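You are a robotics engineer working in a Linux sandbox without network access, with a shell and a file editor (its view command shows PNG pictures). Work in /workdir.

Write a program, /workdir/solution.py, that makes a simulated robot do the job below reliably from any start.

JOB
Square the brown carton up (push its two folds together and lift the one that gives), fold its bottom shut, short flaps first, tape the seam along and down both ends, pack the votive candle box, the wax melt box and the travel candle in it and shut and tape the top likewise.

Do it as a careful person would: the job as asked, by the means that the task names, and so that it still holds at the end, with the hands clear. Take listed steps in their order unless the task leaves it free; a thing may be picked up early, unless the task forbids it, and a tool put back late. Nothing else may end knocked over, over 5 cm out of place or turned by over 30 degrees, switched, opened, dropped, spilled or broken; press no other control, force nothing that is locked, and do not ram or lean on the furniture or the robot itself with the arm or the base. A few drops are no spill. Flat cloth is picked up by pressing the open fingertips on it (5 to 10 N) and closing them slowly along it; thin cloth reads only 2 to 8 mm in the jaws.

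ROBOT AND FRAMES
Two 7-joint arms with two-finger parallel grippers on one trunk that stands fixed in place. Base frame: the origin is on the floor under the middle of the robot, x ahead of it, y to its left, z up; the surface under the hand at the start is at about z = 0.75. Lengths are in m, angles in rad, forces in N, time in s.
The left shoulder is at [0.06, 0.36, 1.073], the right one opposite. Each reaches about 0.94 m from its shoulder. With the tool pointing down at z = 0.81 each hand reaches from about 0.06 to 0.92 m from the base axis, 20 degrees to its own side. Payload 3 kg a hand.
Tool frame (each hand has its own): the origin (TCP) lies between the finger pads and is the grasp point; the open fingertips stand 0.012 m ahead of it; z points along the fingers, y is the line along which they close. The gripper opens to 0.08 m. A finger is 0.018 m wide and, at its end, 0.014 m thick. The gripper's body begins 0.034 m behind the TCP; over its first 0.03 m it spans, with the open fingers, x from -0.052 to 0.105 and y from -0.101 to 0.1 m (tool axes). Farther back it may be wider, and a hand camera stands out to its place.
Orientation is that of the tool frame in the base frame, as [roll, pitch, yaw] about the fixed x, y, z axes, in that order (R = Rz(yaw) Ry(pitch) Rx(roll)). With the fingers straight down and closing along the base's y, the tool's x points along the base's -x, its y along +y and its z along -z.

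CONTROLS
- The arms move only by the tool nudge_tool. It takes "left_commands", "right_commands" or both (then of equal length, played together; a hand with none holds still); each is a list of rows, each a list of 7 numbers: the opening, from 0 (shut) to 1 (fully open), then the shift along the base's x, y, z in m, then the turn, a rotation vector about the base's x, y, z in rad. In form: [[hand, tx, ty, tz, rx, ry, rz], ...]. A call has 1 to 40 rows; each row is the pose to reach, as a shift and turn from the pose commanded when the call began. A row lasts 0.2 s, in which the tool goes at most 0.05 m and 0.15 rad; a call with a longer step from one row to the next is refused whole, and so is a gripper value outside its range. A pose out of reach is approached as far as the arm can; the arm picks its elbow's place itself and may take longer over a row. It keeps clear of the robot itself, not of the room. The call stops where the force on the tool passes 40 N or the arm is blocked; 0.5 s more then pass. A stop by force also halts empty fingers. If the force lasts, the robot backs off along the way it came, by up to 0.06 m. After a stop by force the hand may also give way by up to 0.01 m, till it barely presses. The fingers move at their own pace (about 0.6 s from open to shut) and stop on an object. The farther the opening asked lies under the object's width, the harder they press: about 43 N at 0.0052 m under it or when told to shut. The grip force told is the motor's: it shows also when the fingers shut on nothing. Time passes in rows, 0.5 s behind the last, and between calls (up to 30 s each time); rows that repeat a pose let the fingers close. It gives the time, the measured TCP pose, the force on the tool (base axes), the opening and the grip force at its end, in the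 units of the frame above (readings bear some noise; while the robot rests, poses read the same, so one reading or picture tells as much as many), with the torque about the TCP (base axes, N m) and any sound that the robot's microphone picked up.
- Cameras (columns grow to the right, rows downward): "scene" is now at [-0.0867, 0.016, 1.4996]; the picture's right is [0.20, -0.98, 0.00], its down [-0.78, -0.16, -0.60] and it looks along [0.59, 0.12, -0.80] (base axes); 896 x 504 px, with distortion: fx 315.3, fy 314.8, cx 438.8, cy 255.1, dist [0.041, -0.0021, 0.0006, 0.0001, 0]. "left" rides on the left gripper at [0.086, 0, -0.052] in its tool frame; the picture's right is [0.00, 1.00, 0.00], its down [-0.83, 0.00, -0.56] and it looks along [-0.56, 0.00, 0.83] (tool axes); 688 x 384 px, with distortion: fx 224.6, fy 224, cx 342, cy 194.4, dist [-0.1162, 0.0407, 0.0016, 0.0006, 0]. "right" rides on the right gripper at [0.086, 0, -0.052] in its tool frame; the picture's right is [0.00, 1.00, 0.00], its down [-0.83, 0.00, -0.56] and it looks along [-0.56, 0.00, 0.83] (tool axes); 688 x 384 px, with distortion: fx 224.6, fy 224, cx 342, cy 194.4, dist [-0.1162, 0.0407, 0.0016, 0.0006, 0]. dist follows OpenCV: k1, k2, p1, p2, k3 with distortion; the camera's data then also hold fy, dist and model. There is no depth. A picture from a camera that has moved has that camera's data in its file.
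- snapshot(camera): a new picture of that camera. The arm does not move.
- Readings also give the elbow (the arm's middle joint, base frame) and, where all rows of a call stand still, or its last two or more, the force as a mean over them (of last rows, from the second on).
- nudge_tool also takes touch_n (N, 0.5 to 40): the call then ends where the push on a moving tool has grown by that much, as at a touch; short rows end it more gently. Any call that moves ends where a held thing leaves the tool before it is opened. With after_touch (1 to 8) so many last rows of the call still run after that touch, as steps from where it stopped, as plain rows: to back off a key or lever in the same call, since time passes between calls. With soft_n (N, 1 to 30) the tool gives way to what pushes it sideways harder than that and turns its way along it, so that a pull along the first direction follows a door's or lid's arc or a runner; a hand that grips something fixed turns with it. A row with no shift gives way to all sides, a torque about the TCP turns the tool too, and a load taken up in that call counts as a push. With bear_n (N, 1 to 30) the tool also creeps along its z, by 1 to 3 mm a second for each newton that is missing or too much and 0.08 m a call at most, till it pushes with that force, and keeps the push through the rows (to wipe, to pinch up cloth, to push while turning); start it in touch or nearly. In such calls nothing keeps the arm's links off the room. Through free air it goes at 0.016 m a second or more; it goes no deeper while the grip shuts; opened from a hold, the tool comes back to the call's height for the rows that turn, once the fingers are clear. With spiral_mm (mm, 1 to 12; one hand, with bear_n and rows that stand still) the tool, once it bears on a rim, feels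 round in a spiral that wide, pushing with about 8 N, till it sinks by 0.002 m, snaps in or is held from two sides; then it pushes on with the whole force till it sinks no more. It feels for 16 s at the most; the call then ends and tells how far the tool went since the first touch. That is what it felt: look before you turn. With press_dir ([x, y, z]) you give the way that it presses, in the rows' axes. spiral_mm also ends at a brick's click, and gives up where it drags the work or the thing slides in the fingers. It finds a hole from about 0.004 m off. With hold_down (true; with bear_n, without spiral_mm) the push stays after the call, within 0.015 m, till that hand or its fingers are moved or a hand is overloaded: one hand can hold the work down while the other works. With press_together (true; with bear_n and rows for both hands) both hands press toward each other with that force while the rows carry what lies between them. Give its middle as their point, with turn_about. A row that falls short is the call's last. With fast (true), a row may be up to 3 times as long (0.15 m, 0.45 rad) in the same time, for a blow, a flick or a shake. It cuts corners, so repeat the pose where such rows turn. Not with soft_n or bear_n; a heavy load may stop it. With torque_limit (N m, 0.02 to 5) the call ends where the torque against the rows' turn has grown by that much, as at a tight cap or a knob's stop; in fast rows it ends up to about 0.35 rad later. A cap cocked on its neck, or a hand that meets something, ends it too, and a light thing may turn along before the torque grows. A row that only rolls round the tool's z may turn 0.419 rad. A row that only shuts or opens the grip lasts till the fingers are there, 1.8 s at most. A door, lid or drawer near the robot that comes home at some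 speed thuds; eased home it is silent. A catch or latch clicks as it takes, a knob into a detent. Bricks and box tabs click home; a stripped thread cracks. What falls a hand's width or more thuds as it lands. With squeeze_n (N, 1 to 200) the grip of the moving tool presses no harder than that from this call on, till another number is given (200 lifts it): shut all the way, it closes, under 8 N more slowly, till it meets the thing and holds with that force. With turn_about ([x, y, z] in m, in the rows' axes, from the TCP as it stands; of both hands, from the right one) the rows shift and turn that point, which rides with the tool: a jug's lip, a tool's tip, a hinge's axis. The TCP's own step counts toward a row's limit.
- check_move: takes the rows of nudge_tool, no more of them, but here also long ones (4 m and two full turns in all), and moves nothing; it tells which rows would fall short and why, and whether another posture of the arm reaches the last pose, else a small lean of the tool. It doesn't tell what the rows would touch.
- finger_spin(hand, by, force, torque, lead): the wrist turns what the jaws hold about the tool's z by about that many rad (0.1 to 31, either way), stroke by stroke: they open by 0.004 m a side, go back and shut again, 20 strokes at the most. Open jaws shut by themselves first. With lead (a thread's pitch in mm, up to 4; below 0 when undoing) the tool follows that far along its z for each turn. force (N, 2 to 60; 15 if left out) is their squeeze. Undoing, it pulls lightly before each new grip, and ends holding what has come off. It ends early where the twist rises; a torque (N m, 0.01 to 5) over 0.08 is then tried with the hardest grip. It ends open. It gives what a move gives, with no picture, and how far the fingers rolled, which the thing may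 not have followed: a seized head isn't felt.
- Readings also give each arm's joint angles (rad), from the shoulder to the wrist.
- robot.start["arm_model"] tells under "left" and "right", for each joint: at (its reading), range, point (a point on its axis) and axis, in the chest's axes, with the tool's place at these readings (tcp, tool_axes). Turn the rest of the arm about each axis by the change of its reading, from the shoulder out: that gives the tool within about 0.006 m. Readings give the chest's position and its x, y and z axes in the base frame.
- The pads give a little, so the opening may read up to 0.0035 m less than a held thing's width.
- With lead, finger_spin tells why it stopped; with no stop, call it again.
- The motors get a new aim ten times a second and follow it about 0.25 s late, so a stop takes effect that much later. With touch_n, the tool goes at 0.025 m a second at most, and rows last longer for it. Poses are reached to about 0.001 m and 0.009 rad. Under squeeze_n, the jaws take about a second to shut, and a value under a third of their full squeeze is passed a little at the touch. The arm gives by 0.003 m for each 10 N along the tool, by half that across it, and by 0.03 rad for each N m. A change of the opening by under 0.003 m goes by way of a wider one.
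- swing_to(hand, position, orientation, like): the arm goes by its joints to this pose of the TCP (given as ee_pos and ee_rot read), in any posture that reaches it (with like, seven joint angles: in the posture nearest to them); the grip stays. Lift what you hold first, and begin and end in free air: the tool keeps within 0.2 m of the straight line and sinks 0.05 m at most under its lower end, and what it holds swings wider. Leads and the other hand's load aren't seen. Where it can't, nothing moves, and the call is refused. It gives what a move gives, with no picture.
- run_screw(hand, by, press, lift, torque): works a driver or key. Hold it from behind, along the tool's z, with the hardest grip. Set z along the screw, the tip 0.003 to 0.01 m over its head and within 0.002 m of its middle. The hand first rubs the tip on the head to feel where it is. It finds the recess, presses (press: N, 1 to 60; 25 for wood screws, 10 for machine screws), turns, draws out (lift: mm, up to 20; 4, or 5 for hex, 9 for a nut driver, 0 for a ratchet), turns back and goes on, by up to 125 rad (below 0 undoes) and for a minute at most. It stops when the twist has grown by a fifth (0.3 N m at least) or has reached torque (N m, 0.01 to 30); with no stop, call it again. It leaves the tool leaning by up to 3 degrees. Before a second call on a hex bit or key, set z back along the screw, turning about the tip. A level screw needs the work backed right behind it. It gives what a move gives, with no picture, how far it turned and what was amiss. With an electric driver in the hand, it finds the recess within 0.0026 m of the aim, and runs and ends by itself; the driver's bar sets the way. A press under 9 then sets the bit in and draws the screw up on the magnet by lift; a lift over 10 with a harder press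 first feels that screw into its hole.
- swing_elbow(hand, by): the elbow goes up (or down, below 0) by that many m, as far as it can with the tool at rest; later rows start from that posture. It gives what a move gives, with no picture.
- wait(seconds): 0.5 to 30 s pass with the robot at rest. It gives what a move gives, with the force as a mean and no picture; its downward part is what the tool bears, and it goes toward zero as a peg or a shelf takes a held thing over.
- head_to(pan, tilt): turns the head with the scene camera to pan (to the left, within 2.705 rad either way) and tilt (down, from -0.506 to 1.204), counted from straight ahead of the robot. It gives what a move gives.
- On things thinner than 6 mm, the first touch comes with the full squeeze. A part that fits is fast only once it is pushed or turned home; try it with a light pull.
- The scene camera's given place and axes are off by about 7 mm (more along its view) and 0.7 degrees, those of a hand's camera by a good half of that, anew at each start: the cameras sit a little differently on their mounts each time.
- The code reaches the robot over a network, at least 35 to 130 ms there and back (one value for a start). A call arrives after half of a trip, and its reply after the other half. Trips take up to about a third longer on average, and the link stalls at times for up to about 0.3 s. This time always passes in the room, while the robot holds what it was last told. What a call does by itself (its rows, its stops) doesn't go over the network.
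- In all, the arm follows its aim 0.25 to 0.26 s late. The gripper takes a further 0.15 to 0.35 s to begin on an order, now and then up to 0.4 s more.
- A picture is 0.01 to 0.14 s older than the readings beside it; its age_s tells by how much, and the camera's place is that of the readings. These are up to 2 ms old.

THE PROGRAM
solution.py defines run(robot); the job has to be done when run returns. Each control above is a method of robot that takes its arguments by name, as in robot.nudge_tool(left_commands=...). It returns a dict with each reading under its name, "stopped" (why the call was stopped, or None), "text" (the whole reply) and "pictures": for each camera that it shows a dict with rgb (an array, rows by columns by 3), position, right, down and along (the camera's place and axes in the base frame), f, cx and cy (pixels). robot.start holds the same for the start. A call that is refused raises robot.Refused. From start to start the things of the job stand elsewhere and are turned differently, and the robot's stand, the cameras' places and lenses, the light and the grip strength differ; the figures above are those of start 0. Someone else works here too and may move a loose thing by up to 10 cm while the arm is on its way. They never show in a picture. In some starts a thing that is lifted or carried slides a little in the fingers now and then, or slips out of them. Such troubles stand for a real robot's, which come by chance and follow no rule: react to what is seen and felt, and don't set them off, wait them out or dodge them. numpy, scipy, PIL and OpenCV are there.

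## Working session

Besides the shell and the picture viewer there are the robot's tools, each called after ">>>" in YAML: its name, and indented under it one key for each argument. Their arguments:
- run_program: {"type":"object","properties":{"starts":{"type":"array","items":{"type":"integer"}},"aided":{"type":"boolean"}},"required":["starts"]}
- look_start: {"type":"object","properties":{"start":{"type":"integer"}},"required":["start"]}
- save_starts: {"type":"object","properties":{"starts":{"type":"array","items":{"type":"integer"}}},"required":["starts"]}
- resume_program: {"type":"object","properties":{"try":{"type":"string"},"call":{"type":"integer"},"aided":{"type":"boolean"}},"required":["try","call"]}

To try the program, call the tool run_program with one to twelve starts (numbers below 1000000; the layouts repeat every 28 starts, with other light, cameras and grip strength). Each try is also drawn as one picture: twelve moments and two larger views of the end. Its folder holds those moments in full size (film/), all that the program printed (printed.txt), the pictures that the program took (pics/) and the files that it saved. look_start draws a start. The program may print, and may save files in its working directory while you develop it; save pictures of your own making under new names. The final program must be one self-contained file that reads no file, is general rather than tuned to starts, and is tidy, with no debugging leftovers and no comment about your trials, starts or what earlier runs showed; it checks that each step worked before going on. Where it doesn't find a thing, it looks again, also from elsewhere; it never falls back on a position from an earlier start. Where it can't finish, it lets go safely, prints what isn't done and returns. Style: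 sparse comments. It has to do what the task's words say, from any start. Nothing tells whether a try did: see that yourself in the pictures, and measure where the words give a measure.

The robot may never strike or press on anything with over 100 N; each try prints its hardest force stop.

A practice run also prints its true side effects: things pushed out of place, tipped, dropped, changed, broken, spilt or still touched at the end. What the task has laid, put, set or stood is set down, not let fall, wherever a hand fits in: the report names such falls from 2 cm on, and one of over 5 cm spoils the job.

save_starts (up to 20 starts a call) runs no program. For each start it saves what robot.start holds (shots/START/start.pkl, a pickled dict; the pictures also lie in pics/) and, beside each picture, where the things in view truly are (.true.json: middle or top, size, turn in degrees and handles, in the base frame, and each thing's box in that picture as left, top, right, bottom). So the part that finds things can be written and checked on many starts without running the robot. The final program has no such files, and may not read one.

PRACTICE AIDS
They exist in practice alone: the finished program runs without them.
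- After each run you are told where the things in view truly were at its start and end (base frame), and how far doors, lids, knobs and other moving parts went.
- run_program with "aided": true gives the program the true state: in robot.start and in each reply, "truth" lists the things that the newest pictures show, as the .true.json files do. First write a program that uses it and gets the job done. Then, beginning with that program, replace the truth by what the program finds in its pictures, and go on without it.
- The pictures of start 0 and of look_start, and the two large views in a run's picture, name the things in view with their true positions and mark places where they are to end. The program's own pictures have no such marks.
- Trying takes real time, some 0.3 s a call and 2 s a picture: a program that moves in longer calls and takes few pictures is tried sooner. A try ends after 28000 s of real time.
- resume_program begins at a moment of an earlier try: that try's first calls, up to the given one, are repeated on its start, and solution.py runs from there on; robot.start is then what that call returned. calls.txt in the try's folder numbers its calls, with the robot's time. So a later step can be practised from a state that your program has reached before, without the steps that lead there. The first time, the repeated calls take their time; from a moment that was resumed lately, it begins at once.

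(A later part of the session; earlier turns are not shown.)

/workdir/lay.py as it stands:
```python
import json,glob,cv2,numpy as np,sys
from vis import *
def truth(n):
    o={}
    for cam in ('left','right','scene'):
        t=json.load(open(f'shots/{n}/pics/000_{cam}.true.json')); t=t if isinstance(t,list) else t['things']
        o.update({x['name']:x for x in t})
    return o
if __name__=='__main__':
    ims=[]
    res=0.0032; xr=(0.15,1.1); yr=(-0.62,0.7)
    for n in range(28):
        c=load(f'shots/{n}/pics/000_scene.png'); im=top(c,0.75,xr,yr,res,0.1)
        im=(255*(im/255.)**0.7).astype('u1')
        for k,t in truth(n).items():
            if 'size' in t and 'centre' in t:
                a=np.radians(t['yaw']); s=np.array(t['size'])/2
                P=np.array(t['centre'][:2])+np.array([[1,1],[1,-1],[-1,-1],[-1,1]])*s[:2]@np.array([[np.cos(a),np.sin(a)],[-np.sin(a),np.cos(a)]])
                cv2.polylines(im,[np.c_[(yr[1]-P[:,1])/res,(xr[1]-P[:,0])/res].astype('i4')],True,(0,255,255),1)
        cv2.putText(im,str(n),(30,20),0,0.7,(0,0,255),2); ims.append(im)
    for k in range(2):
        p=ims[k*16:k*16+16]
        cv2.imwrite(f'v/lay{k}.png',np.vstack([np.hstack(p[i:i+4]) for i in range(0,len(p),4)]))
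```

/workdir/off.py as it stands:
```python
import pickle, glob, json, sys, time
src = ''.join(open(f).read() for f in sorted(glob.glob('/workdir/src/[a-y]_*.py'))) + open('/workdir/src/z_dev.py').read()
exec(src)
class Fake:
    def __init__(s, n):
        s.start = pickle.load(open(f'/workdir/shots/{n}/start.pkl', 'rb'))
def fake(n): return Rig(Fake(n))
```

```bash
cd /workdir; cat exp/ops.py exp/ops2.py exp/e7.py exp/e8.py; grep -n "def square" -A75 lib1.py; cat run.tmp
```

```text
def clasp_pose(frame, side, half, centre, pitch, lean=50 * DEG):
    out = OUT[side] * frame.y
    return placed(centre + out * half, turn(frame.y, pitch) @ leaning(out, lean, -1), (0.009, 0, TIP))

def tip_over(rig, frame, half, z0, z1, dx=0.0, p0=-35, p1=55, top=0.155):
    def at(side, gap, z, pitch, x=0.0): return clasp_pose(frame, side, half + gap, frame.at(x, 0, z), pitch * DEG)
    def carry(s, gap): return [at(s, gap, z0, p0), at(s, gap, z0 + 0.01, p0), at(s, gap, top - 0.02, p0 + 10, dx * 0.2), at(s, gap, top, (p0 + p1) / 2, dx / 2), at(s, gap, top - 0.005, p1 - 15, dx), at(s, gap, z1 + 0.008, p1, dx)]
    for s in SIDES:
        path = [at(s, 0.04, z0 + 0.1, p0), at(s, 0.015, z0, p0)] + carry(s, 0) + [at(s, 0.02, z1, p1, dx), at(s, 0.05, z1 + 0.1, p1, dx)]
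        m, _ = rig.best(s, path); print(s, m[:3], rig.marks.max(1))
        rig.reach(s, path, 0.6)
    rig.go({s: [at(s, 0.015, z0 + 0.02, p0), at(s, 0.012, z0, p0), at(s, 0.002, z0, p0)] for s in SIDES}, step=0.02)
    gap = 0.002
    for i in range(6):
        f = (rig.force('left') - rig.force('right')) @ frame.y / 2
        if f > 5.5: break
        gap -= min(0.003, (8 - f) * GIVE)
        rig.go({s: [at(s, gap, z0, p0)] for s in SIDES}, step=0.002)
    state(rig, f'clasp {gap:.4f}')
    rig.go({s: carry(s, gap) for s in SIDES}, step=0.015, angle=0.08); state(rig, 'carried')
    rig.go({s: [at(s, gap, z1, p1, dx)] for s in SIDES}, step=0.002); state(rig, 'down')
    rig.go({s: [at(s, gap + 0.003, z1, p1, dx), at(s, 0.02, z1, p1, dx)] for s in SIDES}, step=0.005)
    rig.go({s: [at(s, 0.05, z1 + 0.1, p1, dx)] for s in SIDES}); state(rig, 'free')

def flap_pose(hinge, out, angle, r, R, gap=0.0, face=1):
    """The fingertips' end on a flap; it rolls from one of its corners to the other, so that nothing slips."""
    along, normal = EZ * np.cos(angle) - out * np.sin(angle), face * (EZ * np.sin(angle) + out * np.cos(angle))
    corner = -0.009 * np.sign(R[:, 0] @ normal)
    r -= corner * face * np.sign(R[:, 0] @ out)
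    return placed(hinge + along * r + normal * (CARD / 2 + gap), R, (corner, 0, TIP))

def arc(a, b, step=6):
    return np.linspace(a, b, int(abs(b - a) / step) + 2)

def edge_pose(hinge, out, length, angle, R, force):
    """The fingertips' end on the free edge of a flap, pressing down with a force."""
    a = angle * DEG
    edge = hinge + (EZ * np.cos(a) - out * np.sin(a)) * length + EZ * (CARD / 2 * abs(np.sin(a)) - force * GIVE)
    return placed(edge, R)

def carton_now(rig, facing=0.0):
    snap(rig); t = T(rig); i = t['brown carton inside']
    sq = [w['now'] for n, w in t.items() if n in ('brown carton left wall', 'brown carton right wall')][0] * DEG
    f = Frame(*i['top'][:2], i['yaw'] * DEG).moved(0.072 * np.cos(sq)).facing(facing)
    print('carton', f, round(sq / DEG, 1)); return f

def fold_short(rig, f, rim, to=106):
    R = leaning(f.y, 0)
    for end in (1, -1):
        def at(a, force=None):
            force = np.interp(a, [0, 15, 40, 90], [9, 9, 6, 4]) if force is None else force
            p, _ = edge_pose(f.at(end * 0.1015, 0.028, rim - CARD), end * f.x, 0.071, a, R, force)
            return p + end * f.x * 0.004 + EZ * 0.018 * max(0, np.tan((a - 90) * DEG) if a > 90 else 0), R
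        if end == 1: rig.reach('left', [raised(at(0, 0), 0.03), at(0), at(90), (f.at(-0.1, 0.03, rim + 0.07), R)], 0.0)
        rig.go({'left': [raised(at(0, 0), 0.02), at(0, -6)]}, step=0.03)
        rig.go({'left': [at(0)]}, step=0.002); pass
        for a, b in ((0, 15), (15, 45), (45, 90), (90, to)):
            rig.go({'left': [at(x) for x in arc(a, b)]}, step=0.01)
        rig.go({'left': [at(a, 0) for a in arc(to, 60, 12)] + [raised(at(60, 0), 0.05)]}); state(rig, 'free')

def pin_pose(f, point, azimuth=135, lean=30):
    return placed(point, leaning(turn(EZ, azimuth * DEG) @ f.x, lean * DEG), (0.009, 0, TIP))

def edge_point(hinge, out, length, angle, force):
    a = angle * DEG
    return hinge + (EZ * np.cos(a) - out * np.sin(a)) * length + EZ * (CARD / 2 * abs(np.sin(a)) - force * GIVE)

def fold_long(rig, f, rim):
    def face(a, gap=0.0):
        return flap_pose(f.at(0.045, -0.072, rim), -f.y, a * DEG, 0.05, leaning(-f.y, 35 * DEG), gap)
    def right(a, force=None):
        force = np.interp(a, [0, 15, 45, 90], [11, 11, 7, 16]) if force is None else force
        return edge_pose(f.at(0.045, -0.072, rim), -f.y, 0.072, a, leaning(-f.y, np.interp(a, [0, 45], [22, 32]) * DEG), force)
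    def left(a, force=None):
        force = np.interp(a, [0, 15, 45, 90], [12, 12, 7, 9]) if force is None else force
        return pin_pose(f, edge_point(f.at(-0.06, 0.072, rim), f.y, 0.072, a, force))
    hold = placed(f.at(0, 0.04, rim - 0.005), leaning(f.y, 0))
    rig.go({'left': [(*raised(hold, 0.075), 1.0)]})
    rig.reach('right', [raised(right(0, 0), 0.03), right(0), right(45), face(90)], 0.5)
    press = [(*raised(hold, 0.003 + 0.071 * np.cos(a * DEG)), 1.0 - 0.071 * (np.sin(a * DEG) - np.sin(54 * DEG)) / 0.04) for a in (54, 59, 65, 72, 81, 92)]
    rig.go({'left': [(*raised(hold, 0.047), 1.0)]}, step=0.01)
    rig.go({'left': press}, step=0.0025); state(rig, 'held')
    rig.go({'right': [right(0, -8)]}, step=0.01)
    rig.go({'right': [right(x) for x in arc(0, 45)]}, step=0.005); state(rig, f'right 45')
    rig.go({'left': [raised(hold, 0.02)]}, step=0.01); state(rig, 'left up')
    rig.go({'left': [placed(f.at(0, 0.045, rim + 0.09), leaning(f.y, 10 * DEG))]}, step=0.02); state(rig, 'left up')
    rig.go({'right': [right(x) for x in arc(45, 90)]}, step=0.01); state(rig, 'right 90')
    rig.go({'right': [right(x, 0) for x in arc(90, 45, 12)] + [face(45, 0.008)]}, step=0.01); state(rig, 'right off')
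    rig.go({'right': [face(x, -0.002) for x in arc(50, 90)] + [face(90, -0.004)]}, step=0.01); state(rig, 'right shut')
    rig.reach('left', [raised(left(0, 0), 0.03), left(0), left(45), left(90)], 0.0)
    rig.go({'left': [left(0, -8)]}, step=0.01)
    for a, b in ((0, 15), (15, 45), (45, 90)):
        rig.go({'left': [left(x) for x in arc(a, b)]}, step=0.005); state(rig, f'left {b}')
    rig.go({'left': [(*left(90, 9), 0.22)]}); state(rig, 'opened')
    rig.go({'left': [left(90, 20)], 'right': [face(90, 0.004)]}, step=0.002); state(rig, 'over')
    rig.go({'right': [raised(face(90), 0.02), raised(rig.shifted('right', -f.y * 0.1), 0.12)]}); state(rig, 'free')

UG = -0.175
def gun_pose(f, x, z, H, y=0.0, du=0.0035):
    G = f.R @ turn(EY, H * DEG) @ turn(EX, np.pi / 2)
    return f.at(x, y, z) + G @ vec(UG + du, 0.031, 0), G @ DOWN

def take_gun(rig, later):
    g = T(rig)['red tape gun']; G = turn(EZ, g['yaw'] * DEG)
    grasp = (np.array(g['handles'][0]) + G[:, 0] * (UG + 0.238), G @ DOWN); print('grasp', grasp[0], g['yaw'])
    rig.room.pop('red tape gun')
    rig.reach('right', [raised(grasp, 0.12), grasp, raised(grasp, 0.3)] + later, 0.7)
    rig.go({'right': [raised(grasp, 0.02), grasp]}, step=0.02)
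    rig.set_grip('right', 0)
    rig.go({'right': [raised(grasp, 0.02)]}, step=0.005)
    rig.go({'right': [raised(grasp, 0.3)]}, step=0.02); state(rig, f'gun {rig.width("right")}')
    return grasp

def yaw_by_flap(rig, side, f, goal, edge, top):
    """edge: +1/-1 which long flap (frame y)"""
    def at(frame, z, flip): return placed(frame.at(0, edge * 0.072, z), turn(EZ, frame.yaw + flip) @ DOWN)
    frames = [Frame(*(f.o + (goal.o - f.o) * k)[:2], f.yaw + (goal.yaw - f.yaw) * k) for k in np.linspace(0, 1, 10)]
    options = []
    for flip in (0, np.pi):
        path = [at(f, top + 0.04, flip), at(f, top - 0.025, flip)] + [at(g, top - 0.023, flip) for g in frames] + [at(goal, top + 0.04, flip)]
        options.append((rig.best(side, path)[0][0], flip, path))
    print([o[:2] for o in options])
    path = max(options, key=lambda o: o[0])[2]
    rig.reach(side, path, 0.5)
    rig.go({side: [path[1]]}, step=0.02)
    rig.set_grip(side, 0); state(rig, f'pinched {rig.width(side)}')
    rig.go({side: path[2:-1]}, step=0.01, angle=0.07); state(rig, 'turned')
    rig.set_grip(side, 0.5)
    rig.go({side: path[-1:]}); state(rig, 'free')

def stand_by(rig, side, f, lateral=0.16, z=0.33):
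    rig.reach(side, [(f.at(0, OUT[side] * lateral, z), leaning(OUT[side] * f.y, 10 * DEG))])

def tip(rig, start, end, half, grab, pitches, outline):
    """Clasps the carton at grab (x, z) of start and turns it a quarter over; the clasped point ends above end.
    outline: the side view's corners (x, z) in start."""
    corners = np.array(outline) - grab
    def at(side, share, gap, lift=0.0):
        frame = start.toward(end, np.clip(2 * share - 0.5, 0, 1))
        angle = (pitches[1] - pitches[0]) * share * DEG
        z = (corners[:, 0] * np.sin(angle) - corners[:, 1] * np.cos(angle)).max()
        point = frame.at(grab[0] * (1 - np.clip(2 * share - 0.5, 0, 1)), 0, z + lift)
        return clasp_pose(frame, side, half + gap, point, pitches[0] * DEG + angle)
    def carry(s, gap): return [at(s, 0, gap, 0.012)] + [at(s, k, gap, 0.012) for k in np.linspace(0.1, 1, 10)]
    for s in SIDES:
        path = [at(s, 0, 0.04, 0.1), at(s, 0, 0.015)] + carry(s, 0) + [at(s, 1, 0.02), at(s, 1, 0.05, 0.1)]
        m, _ = rig.best(s, path); print(s, m[:3], rig.marks.max(1))
        rig.reach(s, path, 0.6)
    rig.go({s: [at(s, 0, 0.015, 0.02), at(s, 0, 0.012), at(s, 0, 0.002)] for s in SIDES}, step=0.02)
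    gap = 0.002
    for i in range(6):
        f = (rig.force('left') - rig.force('right')) @ start.y / 2
        if f > 5.5: break
        gap -= min(0.003, (8 - f) * GIVE)
        rig.go({s: [at(s, 0, gap)] for s in SIDES}, step=0.002)
    state(rig, f'clasp {gap:.4f}')
    rig.go({s: carry(s, gap) for s in SIDES}, step=0.015, angle=0.08); state(rig, 'carried')
    rig.go({s: [at(s, 1, gap)] for s in SIDES}, step=0.003); state(rig, 'down')
    rig.go({s: [at(s, 1, gap + 0.003), at(s, 1, 0.02)] for s in SIDES}, step=0.005)
    rig.go({s: [at(s, 1, 0.05, 0.1)] for s in SIDES}); state(rig, 'free')

def box(x0, x1, z1): return [(x0, 0), (x1, 0), (x0, z1), (x1, z1)]

def carton_now(rig, facing=0.0, end='top'):
    snap(rig); t = T(rig); P = {w: t.get(f'brown carton {w} {end} flap') for w in ('front', 'back', 'left', 'right')}
    a, b = ('front', 'back') if P['front'] and P['back'] else ('left', 'right')
    c = (np.array(P[a]['pivot']) + P[b]['pivot']) / 2
    ax = (P['front'] or P['back'])['axis']
    f = Frame(*c[:2], np.arctan2(ax[1], ax[0])).facing(facing); print('carton', f); return f

def spread_long(rig, f, rim):
    def at(s, a, gap=0.0):
        out = OUT[s] * f.y
        return flap_pose(f.at(0, 0, rim) + out * 0.072, out, a * DEG, 0.048, leaning(out, 20 * DEG), gap, -1)
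    for s in SIDES:
        rig.reach(s, [raised(at(s, 0, 0.008), 0.05), at(s, 0), at(s, -95)], 0.0)
    rig.go({s: [at(s, 0, 0.008)] for s in SIDES}, step=0.015); state(rig, 'inside')
    for a, b in ((0, -45), (-45, -95)):
        rig.go({s: [at(s, x) for x in arc(a, b)] for s in SIDES}, step=0.01); state(rig, f'spread {b}')
    rig.go({s: [at(s, x) for x in arc(-95, -40, 12)] + [raised(at(s, -30), 0.08)] for s in SIDES}, step=0.015); state(rig, 'free')

def pack(rig, f, name, x, flip, bottom, depth):
    t = T(rig)[name]; tall = t['size'][2]; side = 'left'
    rig.room.pop(name, 0)
    R = turn(EZ, f.yaw + flip) @ DOWN
    low = placed(f.at(x, 0, max(bottom + tall - depth, 0.05)), R)
    options = []
    for yaw in (t['yaw'] * DEG + np.pi * np.arange(2) if 'box' in name else np.arange(8) * np.pi / 4):
        grasp = placed(vec(*t['centre'][:2], TABLE + tall - depth), turn(EZ, yaw) @ DOWN)
        path = [raised(grasp, 0.1), grasp, raised(grasp, 0.22), raised(low, 0.18), low]
        options.append((rig.best(side, path)[0][0], path))
    print([round(o[0], 2) for o in options])
    path = max(options, key=lambda o: o[0])[1]
    rig.reach(side, path, 1.0); snap(rig, side)
    rig.go({side: [raised(path[1], 0.03), path[1]]}, step=0.025)
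    rig.set_grip(side, 0)
    rig.go({side: [raised(path[1], 0.02)]}, step=0.01); rig.wait(1); state(rig, f'{name} {rig.width(side)} {rig.force(side)}'); snap(rig, side)
    rig.go({side: path[2:4]}, step=0.03); snap(rig, side)
    rig.go({side: [raised(low, 0.04)]}, step=0.02)
    for k in range(8):
        left = rig.pose(side)[0][2] - low[0][2]
        if left < 0.001 or rig.force(side)[2] > 27: break
        rig.go({side: [rig.shifted(side, -EZ * min(left, 0.03 if k == 0 else 0.006))]}, step=0.005); state(rig, f'tip {rig.pose(side)[0][2] - 0.762:.4f}')
    snap(rig, side); print(T(rig).get(name))
    rig.set_grip(side, (t['size'][1] + 0.012) / 0.08)
    rig.go({side: [raised(low, 0.18)]}, step=0.02); snap(rig, side); state(rig, 'out'); print(T(rig).get(name))

def fold_long_top(rig, f, rim):
    def face(a, gap=0.0):
        return flap_pose(f.at(0.045, -0.072, rim), -f.y, a * DEG, 0.047, leaning(-f.y, 35 * DEG), gap)
    RL = leaning(turn(EZ, 135 * DEG) @ f.x, 30 * DEG)
    def left(a, gap=0.0):
        return flap_pose(f.at(-0.06, 0.072, rim), f.y, a * DEG, 0.047, leaning(f.y, 35 * DEG), gap)
    def edge(a, force=None):
        force = np.interp(a, [0, 15, 45, 90], [12, 12, 7, 9]) if force is None else force
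        return pin_pose(f, edge_point(f.at(-0.06, 0.072, rim), f.y, 0.072, a, force))
    hold = placed(f.at(0, 0.045, rim - 0.005), leaning(f.y, 0))
    rig.go({'left': [(*raised(hold, 0.095), 1.0)]})
    rig.reach('right', [raised(face(-50, 0.03), 0.05), face(-50, 0.03), face(0), face(90)], 0.5)
    press = [(*raised(hold, 0.003 + 0.071 * np.cos(a * DEG)), 1.0 - 0.071 * (np.sin(a * DEG) - np.sin(50 * DEG)) / 0.04) for a in (50, 57, 65, 72, 81, 92)]
    rig.go({'left': [(*raised(hold, 0.052), 1.0)]}, step=0.01)
    rig.go({'left': [hold]}, step=0.004); state(rig, 'held')
    rig.go({'right': [face(-50, 0.03), face(-50, 0.005)]}, step=0.01)
    for a, b in ((-50, -20), (-20, 5), (5, 40)):
        rig.go({'right': [face(x) for x in arc(a, b)]}, step=0.006); state(rig, f'right {b}')
    rig.go({'left': [raised(hold, 0.02)]}, step=0.01); state(rig, 'left up')
    rig.go({'left': [placed(f.at(0, 0.05, rim + 0.09), leaning(f.y, 10 * DEG))]}, step=0.02); state(rig, 'left up')
    rig.go({'right': [face(x, -0.001) for x in arc(40, 90)] + [face(90, -0.005)]}, step=0.008); state(rig, 'right shut')
    rig.reach('left', [raised(left(-50, 0.03), 0.06), left(-50, 0.03), left(0), left(90), raised(edge(45, 0), 0.03), edge(90)], 0.0)
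    rig.go({'left': [left(-50, 0.03), left(-50, 0.005)]}, step=0.01)
    for a, b in ((-50, -20), (-20, 5), (5, 45), (45, 88)):
        rig.go({'left': [left(x) for x in arc(a, b)]}, step=0.008); state(rig, f'left {b}')
    rig.go({'left': [left(x) for x in arc(88, 15, 12)] + [left(10, 0.01), raised(left(10, 0.01), 0.05)]}, step=0.015); state(rig, 'left off'); snap(rig); snap(rig, 'left')
    return edge, face
def run(robot):
    rig = Rig(robot); g = Frame(0.440, 0.082, 0.3 * DEG); snap(rig); true_room(rig); rig.room.pop('red tape gun', 0); rig.grip['right'] = 0
    def st(tag): state(rig, f'{tag} {rig.torque("right")[1]}')
    rig.go({'right': [gun_pose(g, 0.13, 0.115, 100)]}, step=0.02)
    rig.go({'right': [gun_pose(g, 0.117, 0.115, 100)]}, step=0.005)
    rig.go({'right': [gun_pose(g, 0.111, 0.115, 100)]}, step=0.002); st('wall')
    rig.go({'right': [gun_pose(g, 0.111, 0.162, 100)]}, step=0.005); st('up')
    for a in (30, 60, 90):
        rig.go({'right': [gun_pose(g, 0.1015 + 0.0095 * np.cos(a * DEG), 0.163 + 0.0115 * np.sin(a * DEG), 100 - a / 6)]}, step=0.002); st(f'a {a}')
    for x in (0.08, 0.0):
        rig.go({'right': [gun_pose(g, x, 0.1745, 85)]}, step=0.005); st(f'x {x}')
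    rig.go({'left': [rig.shifted('left', EZ * 0.03)]}, step=0.005); st('left up')
    side = pin_pose(g, g.at(0.03, 0.06, 0.169), 90, 45)
    rig.go({'left': [rig.shifted('left', vec(-0.02, 0.1, 0.02))]})
    rig.reach('left', [raised(side, 0.03), side], 0.9)
    snap(rig)
    rig.go({'left': [raised(side, 0.003)]}, step=0.01); rig.go({'left': [raised(side, -0.003)]}, step=0.002); st('pinned')
    for x, H in ((-0.05, 65), (-0.1015, 40)):
        rig.go({'right': [gun_pose(g, x, 0.1745, H)]}, step=0.005); st(f'x {x}')
    snap(rig)
def run(robot):
    rig = Rig(robot); g = Frame(0.440, 0.082, 0.3 * DEG); snap(rig); true_room(rig); rig.room.pop('red tape gun', 0); rig.grip['right'] = 0
    rig.aimed['right'] = gun_pose(g, -0.1015, 0.1745, 40, du=0)
    rig.aimed['left'] = raised(rig.aimed['left'], -0.006)
    rig.go({'left': [rig.shifted('left', EZ * 0.003)]})
    def st(tag): state(rig, f'{tag} {rig.torque("right")[1]}')
    for a in (30, 60, 90):
        rig.go({'right': [gun_pose(g, -0.1005 - 0.0125 * np.sin(a * DEG), 0.166 + 0.0125 * np.cos(a * DEG), 40 - a / 9)]}, step=0.002); st(f'a {a}')
    rig.go({'right': [gun_pose(g, -0.113, 0.118, 30)]}, step=0.005); st('down')
    for H in (36, 42, 46, 50, 54, 58, 62):
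        ext = max(0.0125, -0.0075 * np.cos(H * DEG) + 0.024 * np.sin(H * DEG))
        rig.go({'right': [gun_pose(g, -0.1005 - ext, 0.118, H)]}, step=0.005); st(f'H {H}')
        if 'heard' in rig.now['text'] and 'rip' not in rig.now['text']: break
    rig.go({'right': [gun_pose(g, -0.135, 0.118, H)]}, step=0.005); st('off')
    rig.go({'right': [gun_pose(g, -0.15, 0.22, H), gun_pose(g, -0.05, 0.25, 70, -0.25)]}); st('away')
    rig.go({'left': [rig.shifted('left', EZ * 0.1)]}); st('left up')
    rig.reach('left', [cam_pose(g.at(-0.2, 0.08, 0.3), g.at(-0.04, 0, 0.15))]); snap(rig, 'left'); snap(rig)
    rig.reach('left', [cam_pose(g.at(0.17, 0.12, 0.3), g.at(0.06, 0, 0.14), (0, 0, -1))]); snap(rig, 'left'); st('end')
    for t in rig.now['truth']:
        if 'tape' in t['name']: print(t)
101:def square(b,x=0.44,yl=0.26,yr=-0.08,top=160):
102-    RL=Rx(-5*D)@aim([0,0,-1],[0,1,0]); RR=Rx(5*D)@DOWN
103-    def K(y,z,R=RR): return V(x,y,z)-R@V(0,-0.04,0.012)
104-    pl=tip([x,yl+0.016,0.7515],RL); pr=K(yr-0.008,0.7595)
105-    b.move('left',[0.44,0.3,1.0])
106-    b.path(left=[(pl+[0,0,0.1],RL,0.7),(pl+[0,0,0.02],),(pl+[0,0,0.008],),(pl+[0,0,0.003],),(pl,)],right=[(pr+[0,0,0.1],RR,1),(pr+[0,0,0.02],),(pr+[0,0,0.008],),(pr,)],step=0.03)
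107-    b.path(left=[(pl-[0,0.006,0],)],right=[(pr+[0,0.008,0],)],step=0.004)
108-    b.snap('scene')
109-    def s(t): print(t,b.F('right')[1:],b.F('left')[1:],round(180-b.T()['brown carton back wall']['now'],1),b.T().get('brown carton',{}).get('centre',[0,0])[1:])
110-    for i in range(8):
111-        f=b.F('left')[1]
112-        if f>18: break
113-        d=min(0.004,(21-f)*0.0003)
114-        b.path(left=[(b.p['left']-[0,d,0],)],right=[(b.p['right']+[0,d,0],)],step=0.002)
115-    s('push')
116-    yC=(b.pos('right')+b.rot('right')@V(0,-0.04,0.012))[1]; pre_r=b.p['right'][1]-b.pos('right')[1]; pre_l=b.pos('left')[1]-b.p['left'][1]
117-    print(yC,pre_r,pre_l,b.pos('left')[1]-0.009-yC)
118-    W=b.pos('left')[1]-0.009-yC-0.14
119-    def at(a):
120-        t=a*D; k=np.interp(a,[0,15,25,45],[1,1,0.7,0.3]); yA=yC+W+0.14*np.cos(min(t,45*D))-0.04*min(a,45)/45
121-        dl=np.interp(a,[2,60,78],[0.004,0.006,0.007+0.004])
122-        r=K(yA-W-0.14*np.cos(t)-0.004*np.sin(t)+k*pre_r,0.758+0.14*np.sin(t)-dl)
123-        l=V(x,yA+max(0.009+0.004*np.sin(t),0.043-0.054/np.tan(t)+0.004/np.sin(t))-k*pre_l,0.7635+0.003*min(1,a/20))
124-        return l,r
125-    a0=2
126-    for a in (10,25,45,60,70,80,85):
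127-        A=np.linspace(a0,a,5)[1:]; a0=a
128-        b.path(left=[(at(u)[0],) for u in A],right=[(at(u)[1],) for u in A],step=0.006); s(f'arc {a}')
129-        if a==25 and b.T()['brown carton back wall']['now']>170: raise SystemExit
130-    b.snap('scene')
131-    b.path(left=[(b.p['left']+[0,0.02,0.01],),([0.44,0.33,0.85],),([0.44,0.38,1.0],)],step=0.03); s('left off')
132-    return s
def run(robot):
    b=Bot(robot); s=square(b)
    t=(180-b.T()['brown carton back wall']['now'])*D; p0=b.p['right'].copy(); t0=t
    def go(a,dz=0):
        nonlocal t
        ts=np.linspace(t,a*D,5)[1:]; t=a*D
        b.path(right=[(p0+0.14*V(0,np.cos(t0)-np.cos(u),np.sin(u)-np.sin(t0))+[0,0,dz],) for u in ts],step=0.01); s(f'top {a}')
    for a in (90,95,100,110,120,135,150): go(a)
    b.snap('scene')
    for a in (135,120,110,100,90,80,70,60): go(a)
    b.move('right',b.p['right']+[0,-0.02,0.03],step=0.003); still(b); s('free')
```

```bash
cd /workdir; cat tv.py; python3 - <<'E'
from lay import truth
import numpy as np
for n in range(28):
    t=truth(n); o=[]
    for k,v in t.items():
        if 'centre' in v and 'flap' not in k and 'wall' not in k and 'inside' not in k:
            o.append(f"{k.split()[0][:4]}{k.split()[1][:2] if len(k.split())>1 else ''}({v['centre'][0]:.2f},{v['centre'][1]:.2f},{v['yaw']:.0f})")
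    print(n,' '.join(o))
E
```

```text
from off import *
from lay import truth
import time
def views_of(rig):
    cams={n:Camera(n) for n in ('scene','left','right')}
    balls={s:list(zip(*[np.squeeze(x) for x in rig.arm[s].body(rig.joints(s)[None])])) for s in SIDES}
    return cams,[View(cams[n],rig.now['pictures'][n],[b for s in SIDES if s!=n for b in balls[s]]) for n in cams]
def draw(view,fits):
    im=np.clip(view.rgb[:,:,::-1],0,255).astype('u1').copy(); im[~view.clear]//=2
    for m,state in fits:
        for p in view.outline(m.placed(state))[1]: cv2.circle(im,tuple(np.rint(p).astype(int).tolist()),0,(0,255,255),-1)
    return im
def true_flat(T):
    i=T['brown carton inside']; a=i['yaw']*DEG
    if 'brown carton back wall' in T and 'brown carton left wall' in T:
        C=np.array(T['brown carton back wall']['pivot']); B=np.array(T['brown carton left wall']['pivot']); ax=np.array(T['brown carton back wall']['axis'])
        d=(C-B)[:2]; d/=np.linalg.norm(d); c=(C[:2]-d*0.17+B[:2]+d*0.03)/2; return Frame(*c,np.arctan2(d[1],d[0])+np.pi/2)
if __name__=='__main__':
  for n in map(int,sys.argv[1:]):
    rig=fake(n); T=truth(n); t0=time.time(); cams,V=views_of(rig)
    table=find_table(V); L=find_leaflets(V,table); places=grid(table,(0.02,0.68),(-1.4,-0.03),0.015)
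    f,mark=find_flat(V,places); g,gm=find(V,GUN,places,np.arange(0,360,12)*DEG)
    models=[FLAT,GUN]; frames=[f,g]; marks=[mark,gm]
    for name in GOODS:
        m=goods_model(name); fr,mk=find(V,m,places,np.arange(0,180,20 if 'box' in name else 180)*DEG); models.append(m); frames.append(fr); marks.append(mk)
    t1=time.time(); F=Fit(V,models,frames,list(cams.values()),(16,10,6,4)); f=F.frame; slot=slot_side(V,f)
    if slot<0: f=f.moved(yaw=np.pi)
    tf=true_flat(T); e=lambda a,b:np.round([*(1000*(a.o-b.o)[:2]),wrap(a.yaw-b.yaw)/DEG],1)
    t=T['red tape gun']; tg=Frame(*t['handles'][0][:2],t['yaw']*DEG).moved(0.063)
    lt=T.get('carton leaflet'); tl=Frame(*lt['centre'][:2],(lt['yaw']+90)*DEG).moved(-0.0965) if lt else None
    print(n,table,np.round(marks,2),f'slot {slot:.2f}','flat',e(f,tf) if tf else '','gun',e(Frame(*F.states[1]),tg),*[np.round(1000*(s[:2]-T[k]['centre'][:2])).astype(int) for s,k in zip(F.states[2:],GOODS)],
      'leaf',[round(l.mark,2) for l in L],e(min(L,key=lambda l:np.linalg.norm(l.o-tl.o)),tl) if tl else '',f'{F.agree:.2f} {F.found:.2f} {t1-t0:.1f}s {time.time()-t1:.1f}s')
    fits=list(zip(models,F.states))+[(LEAFLET,[*l.o[:2],l.yaw]) for l in L]
    ims=[draw(v,fits) for v in V]; cv2.imwrite(f'v/s{n}.png',np.vstack([np.pad(ims[0],((0,0),(0,480),(0,0))),np.hstack(ims[1:])]))
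0 votica(0.51,0.37,33) waxme(0.34,0.38,22) travca(0.62,0.30,-166) cartle(0.76,0.04,-92) redta(0.44,-0.21,-1)
1 browca(0.49,0.17,-107) votica(0.61,0.51,-119) waxme(0.66,0.40,9) travca(0.49,0.35,-142) redta(0.54,-0.16,-7)
2 browca(0.46,0.12,-76) votica(0.48,0.33,9) waxme(0.62,0.44,-42) travca(0.75,0.47,-82) redta(0.59,-0.15,8)
3 votica(0.69,-0.08,49) waxme(0.84,-0.07,-21) travca(0.87,-0.18,-136) cartle(0.87,-0.47,-120) redta(0.47,-0.67,-48)
4 browca(0.59,0.21,8) votica(0.61,0.39,157) waxme(0.50,0.37,-123) travca(0.83,0.42,-133) redta(0.66,-0.10,-3)
5 votica(0.44,0.51,68) waxme(0.33,0.35,91) travca(0.55,0.43,35) redta(0.45,-0.16,11) cartle(0.81,0.16,-95)
6 votica(0.42,0.43,-66) waxme(0.60,0.33,1) travca(0.53,0.42,-40) redta(0.52,-0.21,14) cartle(0.85,0.18,-83)
7 browca(0.48,0.15,-85) votica(0.67,0.34,17) waxme(0.45,0.32,153) travca(0.53,0.44,160) redta(0.66,-0.22,0) cartle(0.83,0.09,-90)
8 votica(0.52,0.44,-107) waxme(0.77,0.36,40) travca(0.73,0.48,-144) redta(0.66,-0.16,5) cartle(0.97,0.14,-90) adveca(0.59,-0.41,90)
9 browca(0.44,0.16,-90) votica(0.43,0.40,58) waxme(0.34,0.45,93) travca(0.63,0.40,110) cartle(0.77,0.09,-90) redta(0.46,-0.21,5)
10 browca(0.47,0.28,-89) votica(0.48,0.48,93) waxme(0.41,0.64,116) travca(0.56,0.59,147) redta(0.44,-0.11,-3) cartle(0.70,0.20,-88)
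11 browca(0.40,0.30,-77) votica(0.53,0.52,152) waxme(0.40,0.51,95) travca(0.55,0.62,161) redta(0.49,-0.09,1) cartle(0.82,0.31,-90)
12 votica(0.39,0.37,87) waxme(0.46,0.52,69) travca(0.66,0.46,174) redta(0.48,-0.12,6) cartle(0.81,0.20,-91)
13 votica(0.83,-0.27,99) waxme(0.85,-0.06,-118) travca(0.93,-0.16,18) redta(0.43,-0.62,-49)
14 votica(0.60,0.42,-86) waxme(0.48,0.39,84) travca(0.74,0.36,-34) redta(0.56,-0.12,13) cartle(0.86,0.06,-95)
15 votica(0.56,0.45,-63) waxme(0.45,0.43,-94) travca(0.69,0.36,143) redta(0.48,-0.20,9) cartle(0.85,0.08,-86)
16 browca(0.53,0.15,-105) votica(0.55,0.37,45) waxme(0.44,0.37,66) travca(0.69,0.33,-25) cartle(0.88,0.11,-93) redta(0.60,-0.26,-16)
17 browca(0.44,0.10,-5) votica(0.42,0.33,115) waxme(0.59,0.30,7) travca(0.51,0.41,18) redta(0.54,-0.15,6) cartle(0.81,0.18,-100)
18 browca(0.41,0.24,17) votica(0.48,0.57,-44) waxme(0.32,0.45,105) travca(0.46,0.47,14) redta(0.47,-0.04,13) cartle(0.78,0.16,-97)
19 votica(0.67,0.49,115) waxme(0.58,0.51,-86) travca(0.70,0.36,-35) redta(0.66,-0.16,5)
20 browca(0.51,0.27,-55) votica(0.51,0.48,-103) waxme(0.42,0.47,-57) travca(0.65,0.52,-100) redta(0.56,-0.10,0) cartle(0.87,0.21,-85)
21 votica(0.47,0.49,-70) waxme(0.42,0.34,16) travca(0.72,0.48,161) redta(0.59,-0.14,13)
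22 votica(0.78,-0.14,22) waxme(0.71,-0.09,-138) travca(0.86,-0.05,47) redta(0.43,-0.56,-28)
23 votica(0.57,0.59,13) waxme(0.38,0.47,36) travca(0.68,0.47,56) redta(0.53,-0.11,18) adveca(0.50,-0.32,90) cartle(0.88,0.26,-88)
24 browca(0.65,0.20,-81) votica(0.58,0.39,179) waxme(0.50,0.51,-94) travca(0.62,0.53,-92) redta(0.58,-0.15,4)
25 votica(0.58,0.53,170) waxme(0.54,0.39,-36) travca(0.43,0.36,-82) cartle(0.79,0.20,-83) redta(0.68,-0.18,-4)
26 votica(0.57,0.38,-86) waxme(0.42,0.35,-94) travca(0.58,0.50,-172) redta(0.57,-0.14,-13)
27 votica(0.43,0.47,140) waxme(0.32,0.41,66) travca(0.54,0.46,-53) cartle(0.69,0.12,-93) redta(0.55,-0.20,5)
```

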